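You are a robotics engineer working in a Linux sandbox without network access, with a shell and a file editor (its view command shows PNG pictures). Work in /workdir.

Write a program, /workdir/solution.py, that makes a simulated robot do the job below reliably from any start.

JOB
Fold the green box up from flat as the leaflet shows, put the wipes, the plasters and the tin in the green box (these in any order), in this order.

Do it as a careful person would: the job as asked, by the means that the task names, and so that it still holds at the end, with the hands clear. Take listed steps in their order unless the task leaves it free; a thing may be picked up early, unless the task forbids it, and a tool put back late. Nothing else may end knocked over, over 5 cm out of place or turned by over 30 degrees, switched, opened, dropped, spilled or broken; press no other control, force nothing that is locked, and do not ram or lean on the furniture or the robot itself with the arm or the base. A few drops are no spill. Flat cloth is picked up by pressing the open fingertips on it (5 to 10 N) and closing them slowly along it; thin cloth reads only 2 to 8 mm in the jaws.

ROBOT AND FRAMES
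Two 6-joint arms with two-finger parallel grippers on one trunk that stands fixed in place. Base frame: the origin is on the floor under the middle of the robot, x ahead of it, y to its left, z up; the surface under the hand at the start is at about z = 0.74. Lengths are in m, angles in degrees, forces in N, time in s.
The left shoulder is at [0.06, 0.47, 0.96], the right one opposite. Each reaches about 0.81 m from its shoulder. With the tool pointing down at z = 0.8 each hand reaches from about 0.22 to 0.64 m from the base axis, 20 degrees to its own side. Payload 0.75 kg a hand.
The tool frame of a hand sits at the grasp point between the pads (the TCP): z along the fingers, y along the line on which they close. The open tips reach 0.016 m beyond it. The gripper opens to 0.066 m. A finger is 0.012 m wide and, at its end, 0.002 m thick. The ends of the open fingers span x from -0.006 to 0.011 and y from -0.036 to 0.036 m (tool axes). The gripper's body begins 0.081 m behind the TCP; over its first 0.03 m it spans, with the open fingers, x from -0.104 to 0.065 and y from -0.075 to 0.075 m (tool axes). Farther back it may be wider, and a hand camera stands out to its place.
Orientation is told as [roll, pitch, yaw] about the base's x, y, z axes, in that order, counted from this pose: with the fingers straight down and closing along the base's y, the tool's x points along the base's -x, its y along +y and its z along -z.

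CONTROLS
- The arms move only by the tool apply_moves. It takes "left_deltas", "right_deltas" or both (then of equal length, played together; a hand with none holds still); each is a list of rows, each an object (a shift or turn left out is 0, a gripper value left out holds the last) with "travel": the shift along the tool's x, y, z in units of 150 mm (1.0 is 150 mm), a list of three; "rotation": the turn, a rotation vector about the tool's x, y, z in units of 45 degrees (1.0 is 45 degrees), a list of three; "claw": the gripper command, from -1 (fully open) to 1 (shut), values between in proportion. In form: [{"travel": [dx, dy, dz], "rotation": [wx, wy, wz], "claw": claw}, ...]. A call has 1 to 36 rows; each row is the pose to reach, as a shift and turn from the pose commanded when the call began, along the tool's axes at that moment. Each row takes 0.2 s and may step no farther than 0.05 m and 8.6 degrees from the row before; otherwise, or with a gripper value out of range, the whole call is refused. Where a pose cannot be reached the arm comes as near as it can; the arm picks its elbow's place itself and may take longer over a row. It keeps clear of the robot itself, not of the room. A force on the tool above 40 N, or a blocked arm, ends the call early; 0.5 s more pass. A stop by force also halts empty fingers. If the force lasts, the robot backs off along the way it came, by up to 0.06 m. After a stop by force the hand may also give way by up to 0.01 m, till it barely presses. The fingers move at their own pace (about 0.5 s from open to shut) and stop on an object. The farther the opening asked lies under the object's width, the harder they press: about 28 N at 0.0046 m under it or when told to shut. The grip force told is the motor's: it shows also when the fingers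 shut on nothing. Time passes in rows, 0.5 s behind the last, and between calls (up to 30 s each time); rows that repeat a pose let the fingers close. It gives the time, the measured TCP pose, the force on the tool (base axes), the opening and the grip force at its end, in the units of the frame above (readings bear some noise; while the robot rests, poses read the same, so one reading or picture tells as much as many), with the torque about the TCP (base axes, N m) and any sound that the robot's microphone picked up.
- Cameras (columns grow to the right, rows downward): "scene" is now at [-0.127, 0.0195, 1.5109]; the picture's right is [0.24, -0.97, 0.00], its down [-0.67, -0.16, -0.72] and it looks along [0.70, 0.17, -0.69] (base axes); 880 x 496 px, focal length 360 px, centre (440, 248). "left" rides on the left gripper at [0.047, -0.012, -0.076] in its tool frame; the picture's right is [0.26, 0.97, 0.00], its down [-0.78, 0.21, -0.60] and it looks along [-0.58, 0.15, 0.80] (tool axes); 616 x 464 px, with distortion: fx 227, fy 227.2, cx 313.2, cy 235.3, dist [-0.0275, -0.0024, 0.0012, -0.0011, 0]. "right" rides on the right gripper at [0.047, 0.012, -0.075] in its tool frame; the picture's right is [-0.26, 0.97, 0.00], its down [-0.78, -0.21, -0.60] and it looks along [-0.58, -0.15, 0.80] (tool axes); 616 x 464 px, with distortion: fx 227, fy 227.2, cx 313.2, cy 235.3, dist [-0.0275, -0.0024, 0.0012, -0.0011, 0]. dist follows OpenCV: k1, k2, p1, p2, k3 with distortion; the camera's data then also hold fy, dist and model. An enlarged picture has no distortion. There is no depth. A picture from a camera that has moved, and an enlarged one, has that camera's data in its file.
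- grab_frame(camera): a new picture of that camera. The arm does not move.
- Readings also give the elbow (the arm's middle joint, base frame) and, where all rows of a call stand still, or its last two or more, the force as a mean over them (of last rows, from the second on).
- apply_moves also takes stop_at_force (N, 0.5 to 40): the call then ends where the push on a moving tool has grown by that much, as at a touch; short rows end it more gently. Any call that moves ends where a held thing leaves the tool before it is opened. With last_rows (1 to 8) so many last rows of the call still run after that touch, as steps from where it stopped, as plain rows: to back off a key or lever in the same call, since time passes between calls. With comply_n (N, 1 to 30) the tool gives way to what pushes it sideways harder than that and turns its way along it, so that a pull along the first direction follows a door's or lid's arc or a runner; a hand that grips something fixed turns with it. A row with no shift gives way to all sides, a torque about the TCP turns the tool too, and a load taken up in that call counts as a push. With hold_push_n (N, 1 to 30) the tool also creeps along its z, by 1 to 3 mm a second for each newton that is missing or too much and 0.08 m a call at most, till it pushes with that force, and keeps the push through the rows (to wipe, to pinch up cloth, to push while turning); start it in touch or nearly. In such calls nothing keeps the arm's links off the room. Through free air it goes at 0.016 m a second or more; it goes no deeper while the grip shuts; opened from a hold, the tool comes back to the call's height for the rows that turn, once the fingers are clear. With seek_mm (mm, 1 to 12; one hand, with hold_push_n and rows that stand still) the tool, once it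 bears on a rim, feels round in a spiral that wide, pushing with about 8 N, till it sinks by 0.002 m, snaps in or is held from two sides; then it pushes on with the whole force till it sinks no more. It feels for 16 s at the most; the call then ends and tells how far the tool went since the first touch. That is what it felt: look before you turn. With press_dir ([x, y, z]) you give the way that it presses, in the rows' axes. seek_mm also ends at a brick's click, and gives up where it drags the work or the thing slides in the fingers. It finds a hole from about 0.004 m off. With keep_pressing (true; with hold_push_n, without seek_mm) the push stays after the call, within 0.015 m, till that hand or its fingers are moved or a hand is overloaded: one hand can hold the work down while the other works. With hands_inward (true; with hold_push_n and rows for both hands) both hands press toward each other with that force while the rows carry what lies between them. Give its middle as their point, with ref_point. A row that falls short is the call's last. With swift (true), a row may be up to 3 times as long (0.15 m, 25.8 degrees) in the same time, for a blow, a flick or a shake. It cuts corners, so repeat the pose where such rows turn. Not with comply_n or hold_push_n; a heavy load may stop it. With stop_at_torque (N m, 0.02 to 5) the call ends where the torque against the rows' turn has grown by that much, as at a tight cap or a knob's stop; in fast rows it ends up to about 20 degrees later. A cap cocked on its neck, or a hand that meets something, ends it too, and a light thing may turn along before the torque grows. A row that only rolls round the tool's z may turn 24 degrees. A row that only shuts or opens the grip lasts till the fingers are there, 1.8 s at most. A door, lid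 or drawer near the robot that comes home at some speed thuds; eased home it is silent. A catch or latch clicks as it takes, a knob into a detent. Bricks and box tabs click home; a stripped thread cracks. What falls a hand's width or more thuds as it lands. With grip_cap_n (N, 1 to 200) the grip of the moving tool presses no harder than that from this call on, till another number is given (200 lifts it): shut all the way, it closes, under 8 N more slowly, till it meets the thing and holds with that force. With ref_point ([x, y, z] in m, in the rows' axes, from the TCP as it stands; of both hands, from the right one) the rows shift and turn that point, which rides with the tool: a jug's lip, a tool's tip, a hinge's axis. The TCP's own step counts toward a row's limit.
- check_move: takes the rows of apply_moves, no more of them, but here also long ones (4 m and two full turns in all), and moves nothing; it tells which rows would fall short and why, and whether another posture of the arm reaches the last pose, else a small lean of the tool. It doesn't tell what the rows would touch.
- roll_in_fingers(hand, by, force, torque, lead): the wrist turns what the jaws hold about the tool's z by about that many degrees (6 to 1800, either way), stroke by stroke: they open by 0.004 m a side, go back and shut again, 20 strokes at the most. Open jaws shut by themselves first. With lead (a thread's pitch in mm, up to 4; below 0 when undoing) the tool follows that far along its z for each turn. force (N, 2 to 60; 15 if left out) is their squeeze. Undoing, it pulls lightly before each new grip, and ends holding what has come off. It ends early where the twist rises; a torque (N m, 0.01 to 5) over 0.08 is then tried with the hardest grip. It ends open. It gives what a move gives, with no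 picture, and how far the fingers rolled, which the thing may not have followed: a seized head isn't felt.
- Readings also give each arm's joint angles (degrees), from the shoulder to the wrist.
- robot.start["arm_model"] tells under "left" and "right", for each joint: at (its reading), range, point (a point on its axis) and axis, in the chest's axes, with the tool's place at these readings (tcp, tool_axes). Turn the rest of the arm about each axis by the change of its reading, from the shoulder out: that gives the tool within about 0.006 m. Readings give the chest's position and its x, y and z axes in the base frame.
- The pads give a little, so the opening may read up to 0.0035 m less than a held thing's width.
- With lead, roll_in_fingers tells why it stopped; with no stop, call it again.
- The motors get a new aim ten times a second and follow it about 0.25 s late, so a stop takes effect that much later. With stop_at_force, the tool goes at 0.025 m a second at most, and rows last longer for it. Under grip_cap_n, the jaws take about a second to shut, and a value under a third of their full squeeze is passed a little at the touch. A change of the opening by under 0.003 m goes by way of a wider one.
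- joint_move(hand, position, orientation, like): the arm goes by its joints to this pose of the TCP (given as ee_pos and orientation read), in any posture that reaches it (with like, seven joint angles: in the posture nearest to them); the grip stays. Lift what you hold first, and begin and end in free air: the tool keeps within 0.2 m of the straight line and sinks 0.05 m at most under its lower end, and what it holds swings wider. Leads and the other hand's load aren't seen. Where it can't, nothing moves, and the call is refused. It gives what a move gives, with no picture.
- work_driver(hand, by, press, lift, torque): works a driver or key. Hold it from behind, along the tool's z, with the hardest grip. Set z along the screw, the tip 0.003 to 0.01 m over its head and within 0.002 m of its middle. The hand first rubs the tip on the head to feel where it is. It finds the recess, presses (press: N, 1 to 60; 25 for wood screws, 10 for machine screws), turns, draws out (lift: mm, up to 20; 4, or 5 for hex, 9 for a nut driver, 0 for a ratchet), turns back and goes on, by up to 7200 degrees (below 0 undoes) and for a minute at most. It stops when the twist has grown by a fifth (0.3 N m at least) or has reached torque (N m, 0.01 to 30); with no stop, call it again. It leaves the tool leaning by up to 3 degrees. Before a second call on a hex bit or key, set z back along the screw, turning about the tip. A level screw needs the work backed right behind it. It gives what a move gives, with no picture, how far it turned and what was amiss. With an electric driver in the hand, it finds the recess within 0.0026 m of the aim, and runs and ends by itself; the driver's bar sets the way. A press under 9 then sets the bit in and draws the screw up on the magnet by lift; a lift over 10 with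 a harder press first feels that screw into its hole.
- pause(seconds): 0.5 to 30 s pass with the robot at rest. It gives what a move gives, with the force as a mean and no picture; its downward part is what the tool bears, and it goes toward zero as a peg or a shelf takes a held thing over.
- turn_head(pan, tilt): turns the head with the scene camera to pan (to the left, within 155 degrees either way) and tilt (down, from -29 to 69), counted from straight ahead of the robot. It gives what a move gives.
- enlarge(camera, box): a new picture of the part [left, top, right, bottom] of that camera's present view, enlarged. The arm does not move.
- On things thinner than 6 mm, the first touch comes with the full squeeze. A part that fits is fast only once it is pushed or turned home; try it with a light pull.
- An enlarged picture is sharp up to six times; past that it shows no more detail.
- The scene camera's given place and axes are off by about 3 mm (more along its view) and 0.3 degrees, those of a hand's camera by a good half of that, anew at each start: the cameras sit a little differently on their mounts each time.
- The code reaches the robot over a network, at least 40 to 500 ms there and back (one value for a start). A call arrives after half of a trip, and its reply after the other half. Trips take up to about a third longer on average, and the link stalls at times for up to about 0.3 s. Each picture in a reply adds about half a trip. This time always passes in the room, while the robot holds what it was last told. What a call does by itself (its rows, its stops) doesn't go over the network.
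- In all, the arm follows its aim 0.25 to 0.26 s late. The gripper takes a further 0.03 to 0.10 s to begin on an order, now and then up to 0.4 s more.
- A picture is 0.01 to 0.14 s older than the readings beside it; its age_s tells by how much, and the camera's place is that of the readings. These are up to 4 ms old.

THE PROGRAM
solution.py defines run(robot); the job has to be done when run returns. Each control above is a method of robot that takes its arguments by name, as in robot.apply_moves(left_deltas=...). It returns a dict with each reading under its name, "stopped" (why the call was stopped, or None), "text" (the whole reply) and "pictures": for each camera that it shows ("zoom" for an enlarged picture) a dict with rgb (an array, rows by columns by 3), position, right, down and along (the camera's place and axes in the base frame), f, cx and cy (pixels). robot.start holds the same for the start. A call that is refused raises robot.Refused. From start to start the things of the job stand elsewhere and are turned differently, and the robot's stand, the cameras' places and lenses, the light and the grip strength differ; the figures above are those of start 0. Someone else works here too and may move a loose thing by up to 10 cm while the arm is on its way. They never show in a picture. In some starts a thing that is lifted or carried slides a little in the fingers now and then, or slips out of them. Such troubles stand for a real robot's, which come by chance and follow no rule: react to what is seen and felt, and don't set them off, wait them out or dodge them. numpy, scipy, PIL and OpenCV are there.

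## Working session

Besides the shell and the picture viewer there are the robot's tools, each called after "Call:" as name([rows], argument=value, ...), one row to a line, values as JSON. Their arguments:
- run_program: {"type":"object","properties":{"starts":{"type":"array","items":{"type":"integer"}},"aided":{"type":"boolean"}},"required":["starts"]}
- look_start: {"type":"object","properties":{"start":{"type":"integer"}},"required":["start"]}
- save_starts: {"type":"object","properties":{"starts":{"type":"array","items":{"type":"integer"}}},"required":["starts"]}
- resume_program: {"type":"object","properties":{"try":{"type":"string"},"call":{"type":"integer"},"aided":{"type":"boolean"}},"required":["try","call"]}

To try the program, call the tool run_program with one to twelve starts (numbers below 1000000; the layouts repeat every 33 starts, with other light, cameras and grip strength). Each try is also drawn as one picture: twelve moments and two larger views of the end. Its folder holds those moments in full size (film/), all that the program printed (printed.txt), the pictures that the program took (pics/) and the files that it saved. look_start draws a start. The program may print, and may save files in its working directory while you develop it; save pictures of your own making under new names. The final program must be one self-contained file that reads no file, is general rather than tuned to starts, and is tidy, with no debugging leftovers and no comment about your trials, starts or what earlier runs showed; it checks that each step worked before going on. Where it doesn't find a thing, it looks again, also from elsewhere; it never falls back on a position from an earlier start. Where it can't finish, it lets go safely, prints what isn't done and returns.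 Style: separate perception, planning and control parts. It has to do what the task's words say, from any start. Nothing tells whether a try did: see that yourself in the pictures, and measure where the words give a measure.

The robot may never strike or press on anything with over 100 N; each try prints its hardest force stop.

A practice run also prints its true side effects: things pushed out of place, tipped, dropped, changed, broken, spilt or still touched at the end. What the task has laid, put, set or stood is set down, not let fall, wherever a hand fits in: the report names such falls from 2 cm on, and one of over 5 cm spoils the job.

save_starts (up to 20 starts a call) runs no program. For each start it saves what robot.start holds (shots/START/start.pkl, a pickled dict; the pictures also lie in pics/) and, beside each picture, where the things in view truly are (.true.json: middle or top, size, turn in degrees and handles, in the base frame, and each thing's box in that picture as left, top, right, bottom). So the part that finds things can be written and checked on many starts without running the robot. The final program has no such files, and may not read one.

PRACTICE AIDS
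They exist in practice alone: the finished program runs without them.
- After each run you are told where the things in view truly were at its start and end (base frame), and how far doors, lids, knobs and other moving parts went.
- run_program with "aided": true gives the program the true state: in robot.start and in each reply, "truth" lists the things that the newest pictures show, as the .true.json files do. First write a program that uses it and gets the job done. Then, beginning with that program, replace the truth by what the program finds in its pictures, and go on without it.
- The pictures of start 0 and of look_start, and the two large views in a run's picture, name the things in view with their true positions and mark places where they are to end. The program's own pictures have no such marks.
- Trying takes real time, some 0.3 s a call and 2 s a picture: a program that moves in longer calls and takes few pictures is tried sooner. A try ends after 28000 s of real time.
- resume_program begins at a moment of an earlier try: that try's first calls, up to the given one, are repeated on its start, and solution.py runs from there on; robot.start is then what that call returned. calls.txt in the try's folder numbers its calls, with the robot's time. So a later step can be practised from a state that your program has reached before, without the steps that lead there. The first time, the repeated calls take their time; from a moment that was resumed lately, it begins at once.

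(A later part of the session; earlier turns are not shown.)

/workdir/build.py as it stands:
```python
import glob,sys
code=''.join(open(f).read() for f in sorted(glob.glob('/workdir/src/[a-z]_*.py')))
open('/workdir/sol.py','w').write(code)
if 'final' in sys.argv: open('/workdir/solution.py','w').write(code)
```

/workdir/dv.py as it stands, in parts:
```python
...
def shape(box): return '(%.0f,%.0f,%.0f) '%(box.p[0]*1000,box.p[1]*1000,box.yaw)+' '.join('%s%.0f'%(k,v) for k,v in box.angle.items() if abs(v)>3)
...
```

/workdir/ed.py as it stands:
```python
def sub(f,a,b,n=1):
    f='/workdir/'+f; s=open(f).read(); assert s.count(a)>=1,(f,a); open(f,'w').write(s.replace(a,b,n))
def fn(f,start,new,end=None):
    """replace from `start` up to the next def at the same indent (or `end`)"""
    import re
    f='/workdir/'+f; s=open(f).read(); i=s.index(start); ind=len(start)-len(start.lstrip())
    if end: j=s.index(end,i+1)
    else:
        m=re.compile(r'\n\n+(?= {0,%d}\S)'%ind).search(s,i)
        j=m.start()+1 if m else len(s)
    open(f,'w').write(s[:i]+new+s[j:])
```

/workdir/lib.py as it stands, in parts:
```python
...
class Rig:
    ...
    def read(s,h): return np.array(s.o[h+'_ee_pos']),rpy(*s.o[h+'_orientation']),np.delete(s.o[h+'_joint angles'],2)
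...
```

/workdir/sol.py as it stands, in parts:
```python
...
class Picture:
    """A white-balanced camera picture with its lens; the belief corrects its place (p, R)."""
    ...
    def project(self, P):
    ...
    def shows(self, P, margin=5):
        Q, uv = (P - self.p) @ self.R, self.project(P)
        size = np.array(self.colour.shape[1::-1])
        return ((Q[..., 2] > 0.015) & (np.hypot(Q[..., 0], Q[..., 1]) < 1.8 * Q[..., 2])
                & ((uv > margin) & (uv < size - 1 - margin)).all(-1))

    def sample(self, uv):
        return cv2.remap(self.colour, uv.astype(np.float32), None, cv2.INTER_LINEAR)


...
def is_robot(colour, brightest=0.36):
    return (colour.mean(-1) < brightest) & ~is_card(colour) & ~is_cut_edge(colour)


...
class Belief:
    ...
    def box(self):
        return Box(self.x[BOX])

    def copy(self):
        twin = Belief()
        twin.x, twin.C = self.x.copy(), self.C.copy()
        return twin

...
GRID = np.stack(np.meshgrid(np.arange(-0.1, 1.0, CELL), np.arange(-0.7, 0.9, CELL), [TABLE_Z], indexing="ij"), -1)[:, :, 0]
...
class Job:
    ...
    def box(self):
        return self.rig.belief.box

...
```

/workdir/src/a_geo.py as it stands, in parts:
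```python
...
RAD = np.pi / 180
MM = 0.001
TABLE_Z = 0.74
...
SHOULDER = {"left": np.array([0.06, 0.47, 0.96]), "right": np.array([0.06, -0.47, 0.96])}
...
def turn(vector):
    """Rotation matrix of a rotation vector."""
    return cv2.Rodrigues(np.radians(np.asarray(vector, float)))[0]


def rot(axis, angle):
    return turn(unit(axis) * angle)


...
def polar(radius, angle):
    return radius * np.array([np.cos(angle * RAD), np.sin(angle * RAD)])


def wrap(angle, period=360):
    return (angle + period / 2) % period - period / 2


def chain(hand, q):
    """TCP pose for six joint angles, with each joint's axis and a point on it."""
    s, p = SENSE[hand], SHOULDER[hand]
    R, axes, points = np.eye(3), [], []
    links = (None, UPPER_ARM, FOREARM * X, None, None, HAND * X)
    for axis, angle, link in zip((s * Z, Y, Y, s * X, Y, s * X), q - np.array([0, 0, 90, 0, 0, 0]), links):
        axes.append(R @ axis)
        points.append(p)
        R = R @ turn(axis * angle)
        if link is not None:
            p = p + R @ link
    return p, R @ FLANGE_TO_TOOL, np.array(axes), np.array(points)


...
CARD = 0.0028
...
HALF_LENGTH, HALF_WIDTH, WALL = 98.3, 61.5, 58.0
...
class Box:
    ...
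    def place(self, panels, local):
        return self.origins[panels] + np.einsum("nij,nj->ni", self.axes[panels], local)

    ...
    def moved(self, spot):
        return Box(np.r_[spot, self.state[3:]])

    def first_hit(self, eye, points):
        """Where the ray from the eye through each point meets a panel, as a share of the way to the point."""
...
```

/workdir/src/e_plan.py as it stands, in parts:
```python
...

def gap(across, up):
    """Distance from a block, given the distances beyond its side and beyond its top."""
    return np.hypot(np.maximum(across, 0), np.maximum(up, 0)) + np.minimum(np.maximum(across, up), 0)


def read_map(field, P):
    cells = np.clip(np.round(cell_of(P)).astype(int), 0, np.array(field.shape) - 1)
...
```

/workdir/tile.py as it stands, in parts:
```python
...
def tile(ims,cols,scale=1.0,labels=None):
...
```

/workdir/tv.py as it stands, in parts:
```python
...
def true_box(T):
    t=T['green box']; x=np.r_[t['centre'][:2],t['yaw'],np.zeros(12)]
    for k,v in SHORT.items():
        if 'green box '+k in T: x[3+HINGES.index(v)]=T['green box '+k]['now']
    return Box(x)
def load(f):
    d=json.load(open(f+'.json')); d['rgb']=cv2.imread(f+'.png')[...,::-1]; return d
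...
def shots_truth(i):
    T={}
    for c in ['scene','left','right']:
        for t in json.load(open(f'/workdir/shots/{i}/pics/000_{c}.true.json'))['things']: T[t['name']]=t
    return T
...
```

View /workdir/v/a.png

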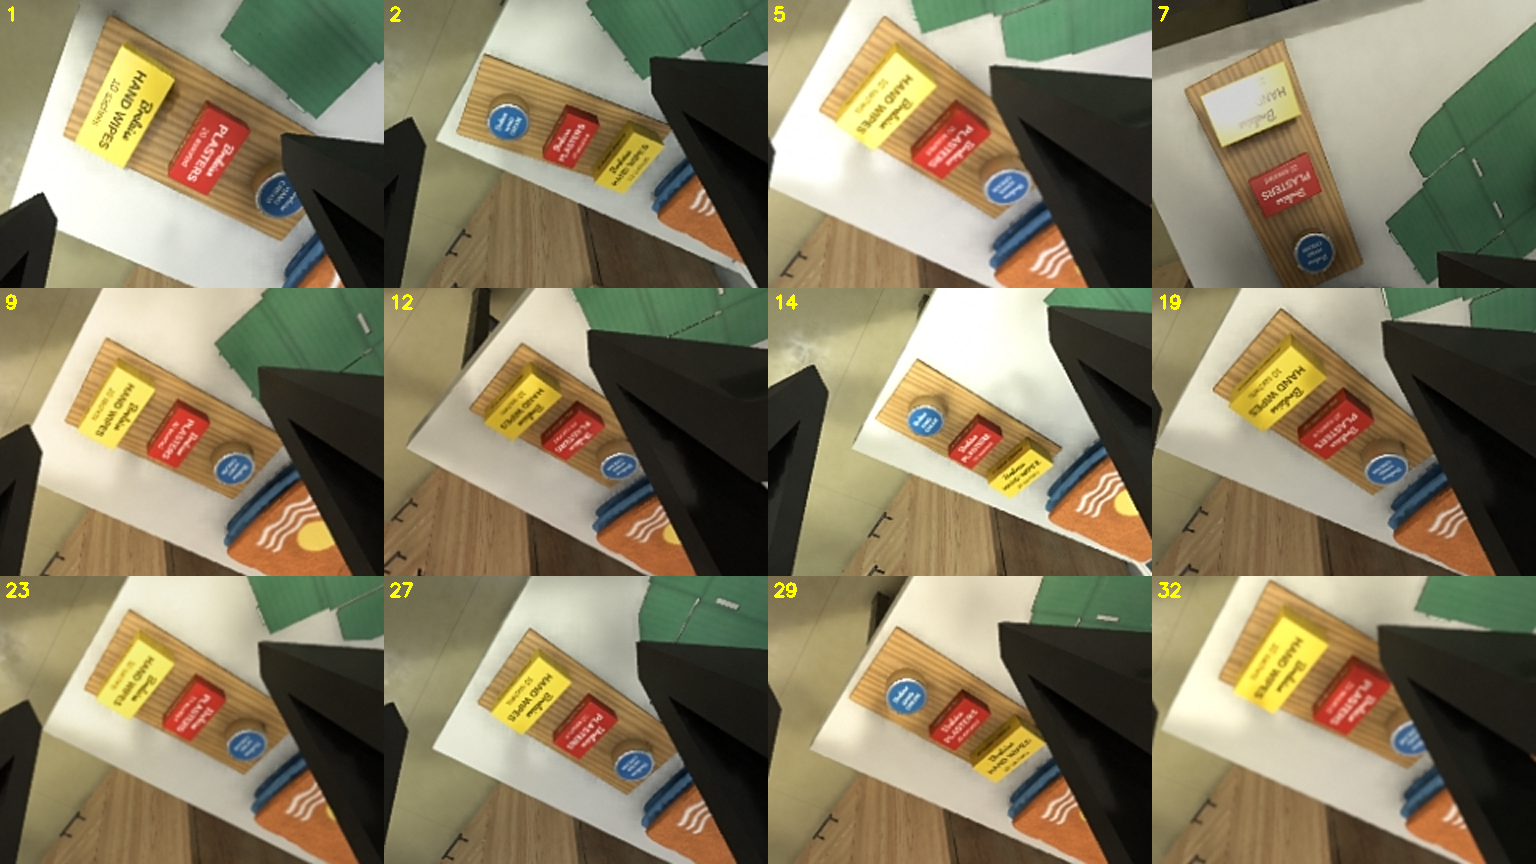

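```bash
cd /workdir
cat > e1.py <<'E'
from ed import *
sub('src/e_plan.py','''def gap(across, up):
    """Distance from a block, given the distances beyond its side and beyond its top."""
    return np.hypot(np.maximum(across, 0), np.maximum(up, 0)) + np.minimum(np.maximum(across, up), 0)


''','')
sub('src/a_geo.py','''def chain(hand, q):''','''def gap(across, up):
    """Distance from a block, given the distances beyond its side and beyond its top."""
    return np.hypot(np.maximum(across, 0), np.maximum(up, 0)) + np.minimum(np.maximum(across, up), 0)


def chain(hand, q):''')
s=open('src/a_geo.py').read().rstrip('\n')+'''

    def distance(self, P):
        """Distance from the ring of walls of the finished box."""
        x, y, z = np.moveaxis(np.abs((P - self.p) @ self.R), -1, 0)
        return gap(np.abs(np.maximum(x - 0.094, y - 0.065)) - 0.005, z - WALL * MM - CARD / 2)


GOODS = {"tin": (50, 50, 28), "plasters": (70, 42, 24), "wipes": (86, 46, 30)}
LABEL_RADIUS = 0.022
CIRCLE = np.c_[polar(1, np.arange(0, 360, 7.5)).T, np.zeros(48)]
CUBE_EDGES = np.array([np.roll([t, a, b], axis) for axis in range(3) for a in (-1, 1) for b in (-1, 1)
                       for t in np.linspace(-0.85, 0.85, 8)])


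class Thing:
    """One of the goods at a pose; at rest its z is up, and the jaws take it across its y."""

    def __init__(self, name, size, p, R):
        self.name, self.size, self.p, self.R, self.round = name, size, p, R, name == "tin"
        self.yaw, self.tilt = np.arctan2(R[1, 0], R[0, 0]) / RAD, np.arccos(min(R[2, 2], 1)) / RAD
        self.bottom, self.top = p[2] - size[2] / 2, p[2] + size[2] / 2

    def placed(self, p, R):
        return Thing(self.name, self.size, p, R)

    def carried(self, before, after):
        """The thing after a frame (position, axes) that it rides with has moved."""
        change = after[1] @ before[1].T
        return self.placed(after[0] + change @ (self.p - before[0]), change @ self.R)

    def edges(self):
        return self.p + (np.r_[CIRCLE + Z, CIRCLE - Z] if self.round else CUBE_EDGES) * self.size / 2 @ self.R.T

    def outline(self, eye):
        """Points where its colour ends, as seen from the eye: round the tin's label, or round a whole packet."""
        if self.round:
            return self.p + (CIRCLE * LABEL_RADIUS + Z * self.size[2] / 2) @ self.R.T
        facing = (np.abs(CUBE_EDGES) == 1) & (CUBE_EDGES * ((eye - self.p) @ self.R) > self.size / 2)
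        return self.edges()[facing.sum(1) == 1]

    def distance(self, P):
        local = np.abs((P - self.p) @ self.R)
        x, y, z = np.moveaxis(local - self.size / 2, -1, 0)
        return gap(np.linalg.norm(local[..., :2], axis=-1) - self.size[0] / 2 if self.round else gap(x, y), z)
'''
open('src/a_geo.py','w').write(s)
open('src/d_goods.py','w').write('''

RESTING_Z = TABLE_Z + 0.004
AT_REST = np.array([0.02, 0.02, 0.003, 1.5, 1.5, 30])
ANYHOW = np.array([0.02, 0.02, 0.008, 10, 10, 30])
IN_HAND = np.array([0.008, 0.002, 0.008, 2, 10, 3])


def has_colour_of(name, colour):
    r, g, b = np.moveaxis(colour, -1, 0) + 0.02
    if name == "wipes":
        return (g - b > 0.39 * r) & (g > 0.72 * r) & (g < 1.08 * r)
    if name == "plasters":
        return (g < 0.58 * r) & (g - b < 0.17 * r)
    return (b > 1.3 * r) & (b > g)


def likely_places(name, pic):
    """The places within reach where a small patch of a thing's colour stands out, the clearest first."""
    plane = GRID + Z * 0.03
    mask = (has_colour_of(name, pic.sample(pic.project(plane))) & pic.shows(plane)).astype(np.float32)
    score = cv2.GaussianBlur(mask, (0, 0), 2.5) - cv2.GaussianBlur(mask, (0, 0), 7)
    near = np.min([np.linalg.norm(plane - shoulder, axis=-1) for shoulder in SHOULDER.values()], 0) < 0.85
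    peaks = near & (score > 0.06) & (score == cv2.dilate(score, np.ones((9, 9))))
    return plane[peaks][np.argsort(-score[peaks])][:4]


class Patches:
    """The patches of one thing's colour in a picture, as distances from their rims in pixels."""

    def __init__(self, name, pic):
        mask = cv2.morphologyEx(has_colour_of(name, pic.colour).astype(np.uint8), cv2.MORPH_OPEN, np.ones((2, 2)))
        mask = cv2.morphologyEx(mask, cv2.MORPH_CLOSE, np.ones((5, 5)))
        cv2.drawContours(mask, cv2.findContours(mask, cv2.RETR_EXTERNAL, cv2.CHAIN_APPROX_SIMPLE)[0], -1, 1, -1)
        outside, inside = (np.maximum(cv2.distanceTransform(m, cv2.DIST_L2, 5) - 0.5, 0) for m in (1 - mask, mask))
        self.pic, self.field = pic, cv2.GaussianBlur(np.clip(outside - inside, -200, 200), (0, 0), 1)
        self.robot = cv2.dilate((is_robot(pic.colour, 0.3) & (mask == 0)).astype(np.uint8), np.ones((3, 3)))

    def misses(self, P):
        """How far off a patch's rim each point is seen, in metres at its own distance."""
        uv = self.pic.project(P).astype(np.float32)
        pixels = cv2.remap(self.field, uv[None], None, cv2.INTER_LINEAR, borderMode=cv2.BORDER_REPLICATE)[0]
        return pixels * ((P - self.pic.p) @ self.pic.R[:, 2]) / self.pic.f[0]

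    def in_view(self, P, box):
        robot = cv2.remap(self.robot, self.pic.project(P)[None].astype(np.float32), None, cv2.INTER_NEAREST)[0]
        return self.pic.shows(P) & (box.first_hit(self.pic.p, P) > 0.995) & (robot == 0)


def fit_thing(guess, spread, views, box):
    """The pose near a guess whose outline lies best on the patches, and how well they bear it out (up to 1)."""
    thing, change, known = guess, np.zeros(6), np.diag(spread ** -2.0)
    for scale in np.array([10, 10, 6, 6, 3, 3, 2, 1.5, 1.2, 1.2]) * MM:
        H, gradient, confirmed, seen, total = known.copy(), known @ change, 0, 0, 0
        for view in views:
            P = thing.outline(view.pic.p)
            visible, miss = view.in_view(P, box), view.misses(P)
            slope = np.stack([view.misses(P + axis * MM) - view.misses(P - axis * MM) for axis in guess.R.T], 1) / (2 * MM)
            J = np.c_[slope, np.cross((P - thing.p) @ guess.R, slope) * RAD]
            weight = 0.3 * visible * scale ** 2 / (scale ** 2 + miss ** 2) ** 2
            H, gradient = H + J.T @ (J * weight[:, None]), gradient + J.T @ (weight * miss)
            confirmed, seen, total = confirmed + (visible & (np.abs(miss) < 0.002)).sum(), seen + visible.sum(), total + len(P)
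        change = change - np.linalg.solve(H, gradient)
        thing = guess.placed(guess.p + guess.R @ change[:3], guess.R @ turn(change[3:]))
    return thing, confirmed / max(seen, total / 2, 1)


def sight_thing(name, place, pic, box):
    """The thing that rests about at a place, on whichever face and turned however, and how sure that is."""
    views, fits = [Patches(name, pic)], []
    for doubt, order in enumerate(([0, 1, 2], [0, 2, 1], [1, 2, 0])[:1 if name == "tin" else 3]):
        size = np.array(GOODS[name])[order] * MM
        for yaw in range(0, 180, 180 if name == "tin" else 45):
            guess = Thing(name, size, np.r_[place[:2], RESTING_Z + size[2] / 2], rot(Z, yaw))
            fits.append(fit_thing(guess, AT_REST, views, box))
            fits[-1] = fits[-1][0], fits[-1][1] - 0.1 * doubt
    return max(fits, key=lambda fit: fit[1])
''')
E
python3 e1.py; python3 build.py
cat > t3.py <<'E'
from tv import *
import sys
def terr(th,T):
    t=T[th.name]; return np.r_[(th.p-t['centre'])*1000, 0 if th.round else wrap(th.yaw-t['yaw'],180)]
def drawt(pic,th,box,half=70,k=2):
    v=Patches(th.name,pic); im=np.ascontiguousarray(np.clip(pic.colour[...,::-1]*210,0,255).astype('u1'))
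    im=cv2.resize(im,None,fx=k,fy=k,interpolation=cv2.INTER_CUBIC); m=cv2.resize(v.field,None,fx=k,fy=k)
    cv2.drawContours(im,cv2.findContours((m<0).astype('u1'),cv2.RETR_LIST,cv2.CHAIN_APPROX_NONE)[0],-1,(0,255,0),1)
    P=th.outline(pic.p)
    for u,o,d in zip(pic.project(P),v.in_view(P,box),v.misses(P)): cv2.circle(im,tuple(np.round(u*k+0.5*(k-1)).astype(int)),2,(255,255,0) if not o else (255,0,255) if abs(d)<0.002 else (0,0,0),-1)
    u,w=np.clip(pic.project(th.p),half,np.array(pic.colour.shape[1::-1])-half).astype(int)*k; h=half*k
    return im[w-h:w+h,u-h:u+h]
if __name__=='__main__':
  ims=[];labs=[]
  for i in range(33):
    T=shots_truth(i); box=true_box(T); out=''
    for cam in ('right',):
        pic=Picture(load(f'shots/{i}/pics/000_{cam}'),cam)
        for n in GOODS:
            if n not in T: out+=' | -'; continue
            t0=time.time(); fits=[sight_thing(n,p,pic,box) for p in likely_places(n,pic)]
            if not fits: out+=' | none'; continue
            th,s=max(fits,key=lambda f:f[1]); out+=' | %s %s %s'%(n[0],[round(f[1],2) for f in fits],np.round(terr(th,T)).astype(int))
            if s<0.8: ims.append(drawt(pic,th,box,50,3)); labs.append(f'{i} {n} {s:.2f}')
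    print(i,out)
  cv2.imwrite('v/a.png',tile(ims[:20],5,1,labs))
E
time python3 t3.py
```

```text
0  | t [1.0, 0.4, 0.0] [ 9 -1 -4  0] | p [0.71] [10 -3 -4  5] | w [1.0, 1.0] [ 5 -3 -4  1]
1  | t [0.83, 0.19] [ 8 16 -3  0] | p [0.83] [12 12 -4  4] | w [0.92, 0.94] [12 10 -4  3]
2  | t [1.0, 0.23, 0.46] [-5 -5 -4  0] | p [0.48] [-8 -4 -3  5] | w [0.54, 0.6, 0.0, 0.04] [-9 -8 -4  4]
3  | t [1.0, 0.36, 0.71] [18 19 -2  0] | p [0.75, 0.75] [18 14 -3  4] | w [1.0, 1.0] [15 11 -2  1]
4  | t [1.0, 0.16] [-13  25  -3   0] | p [0.77] [-10  23  -5   4] | w [0.98, 0.98, 0.08] [-10  20  -4   2]
5  | t [1.0, 0.33, 0.12] [ -2 -14  -5   0] | p [0.44] [ -1 -10  -4   7] | w [0.77, 0.4, 0.0] [-5 -7 -4 -3]
6  | t [1.0, 0.18, 0.31] [19  8 -3  0] | p [0.78] [13  9  6 -3] | w [0.27, 0.98, 0.29] [13 12 -2  0]
7  | t [1.0, 0.31, 0.12, 0.13] [ 25 -70  -4   0] | p [1.0, 1.0] [ 26 -71  -4   1] | w [0.42, 0.0, 0.0] [345 -57  -3 -59]
8  | t [1.0, 0.16] [  5 -12  -5   0] | p [0.58] [  7 -10  -4   8] | w [0.98, 0.98, 0.0, 0.0] [ 4 -9 -3 -2]
9  | t [1.0, 0.31, 0.21] [  2 -19  -4   0] | p [0.58] [  6 -18  -4   6] | w [0.43, 0.83, 0.88, 0.0] [  3 -16  -4  -1]
10  | t [0.98, 0.11, 0.19, 0.17] [-4  5 -4  0] | p [1.0, 1.0] [-4  8 -3 -2] | w [0.4] [304  -2  -3 -53]
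11  | t [1.0, 0.34, 0.21] [-12  -1  -4   0] | p [0.44] [-30   1  -3 -89] | w [0.96, 0.96, 0.35, 0.0] [-9  0 -4 -2]
12  | t [0.94, 0.42] [  9 -10  -4   0] | p [0.62] [ 1 -6 -4 -7] | w [0.94, 0.9, 0.08] [-4 -1 -4 -4]
13  | t [1.0, 0.42, 0.33] [ -3 -20  -4   0] | p [0.44] [ -6 -16  -3   1] | w [0.88, 0.9, 0.3] [-13 -10  -4  -4]
14  | t [1.0, 0.3, 0.22] [23 11 -3  0] | p [0.67, 0.69] [28 15 -3  9] | w [0.98, 0.98, 0.14, 0.0] [26 19 -4  3]
15  | t [0.89, 0.46, 0.18, 0.17] [-18   4  -4   0] | p [0.73] [-14  -3  -4  -1] | w [0.47, 0.71, 0.08] [-14  -8  -2   5]
16  | t [0.71, 0.5] [291 287  -3   0] | p [0.71] [ 2  9 -3  6] | w [1.0, 1.0, 0.12] [ 6  2 -4  5]
17  | t [0.29, 0.54] [23 25 -3  0] | p [0.7] [22 26 -3  0] | w [0.94, 0.94, 0.0, 0.0] [13 21 -3 -1]
18  | t [1.0, 0.27, 0.32] [24 -8 -3  0] | p [0.6] [26 -9 -3 10] | w [0.9, 0.94, 0.1, 0.0] [ 18 -10  -2   0]
19  | t [1.0, 0.33, 0.25] [ -9 -10  -5   0] | p [0.44] [-26  -8  -3 -88] | w [0.98, 0.96] [-8 -7 -4 -2]
20  | t [1.0, 0.23, 0.34] [-10   6  -4   0] | p [0.54] [-8  7 -3  7] | w [0.77, 0.08, 0.0] [-14  11  -3  -1]
21  | t [1.0, 0.29, 0.58] [18  6 -3  0] | p [0.75] [20  0 -3  5] | w [0.98, 0.98, 0.0, 0.21] [18 -2 -2  1]
22  | t [1.0, 0.3, 0.28] [19  8 -2  0] | p [0.75] [15  8 -4  1] | w [0.98, 0.98, 0.32] [ 6 10 -3 -2]
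23  | t [0.96, 0.3] [-10   0  -4   0] | p [0.46] [-16   4   6  -7] | w [0.75, 0.75, 0.0, 0.0] [-12   6  -3  -2]
24  | t [1.0, 0.36, 0.54] [ 7  2 -4  0] | p [0.67] [ 5  1 -4 -3] | w [1.0, 0.98, 0.04] [ 1  4 -4 -3]
25  | t [0.77, 0.42] [24 32 -2  0] | p [0.71] [20 28 -3  0] | w [0.88, 0.88, 0.0] [11 25 -2  1]
26  | t [1.0, 0.26, 0.41] [30  1 -3  0] | p [0.8] [31 -1 -3  6] | w [0.92, 0.92, 0.0] [26 -4 -2  1]
27  | t [1.0, 0.3, 0.38] [18  9 -3  0] | p [0.79] [17  8 -4  1] | w [0.96, 0.96] [10  7 -2 -2]
28  | t [0.26, 0.96, 0.34] [ 6  5 -3  0] | p [0.61] [ 9  3 -4  6] | w [0.98, 1.0] [ 7  1 -3  2]
29  | t [1.0, 0.22] [ 3 -2 -4  0] | p [0.5] [ 9 -3 -4  9] | w [0.79, 0.75, 0.0, 0.0] [ 2 -2 -4  1]
30  | t [1.0, 0.21, 0.46] [ 3 18 -3  0] | p [0.73] [ 2 18 -4  3] | w [0.94, 0.92] [-5 19 -4 -1]
31  | none | none | w [0.21] [ -42 -185   -3  -81]
32  | t [0.26, 0.84] [-25   7  -3   0] | p [0.51] [-31  15   6  -2] | w [0.77, 0.77, 0.0, 0.0] [-18  10  -4   0]
real	0m15.289s
user	0m14.749s
sys	0m0.545s
```

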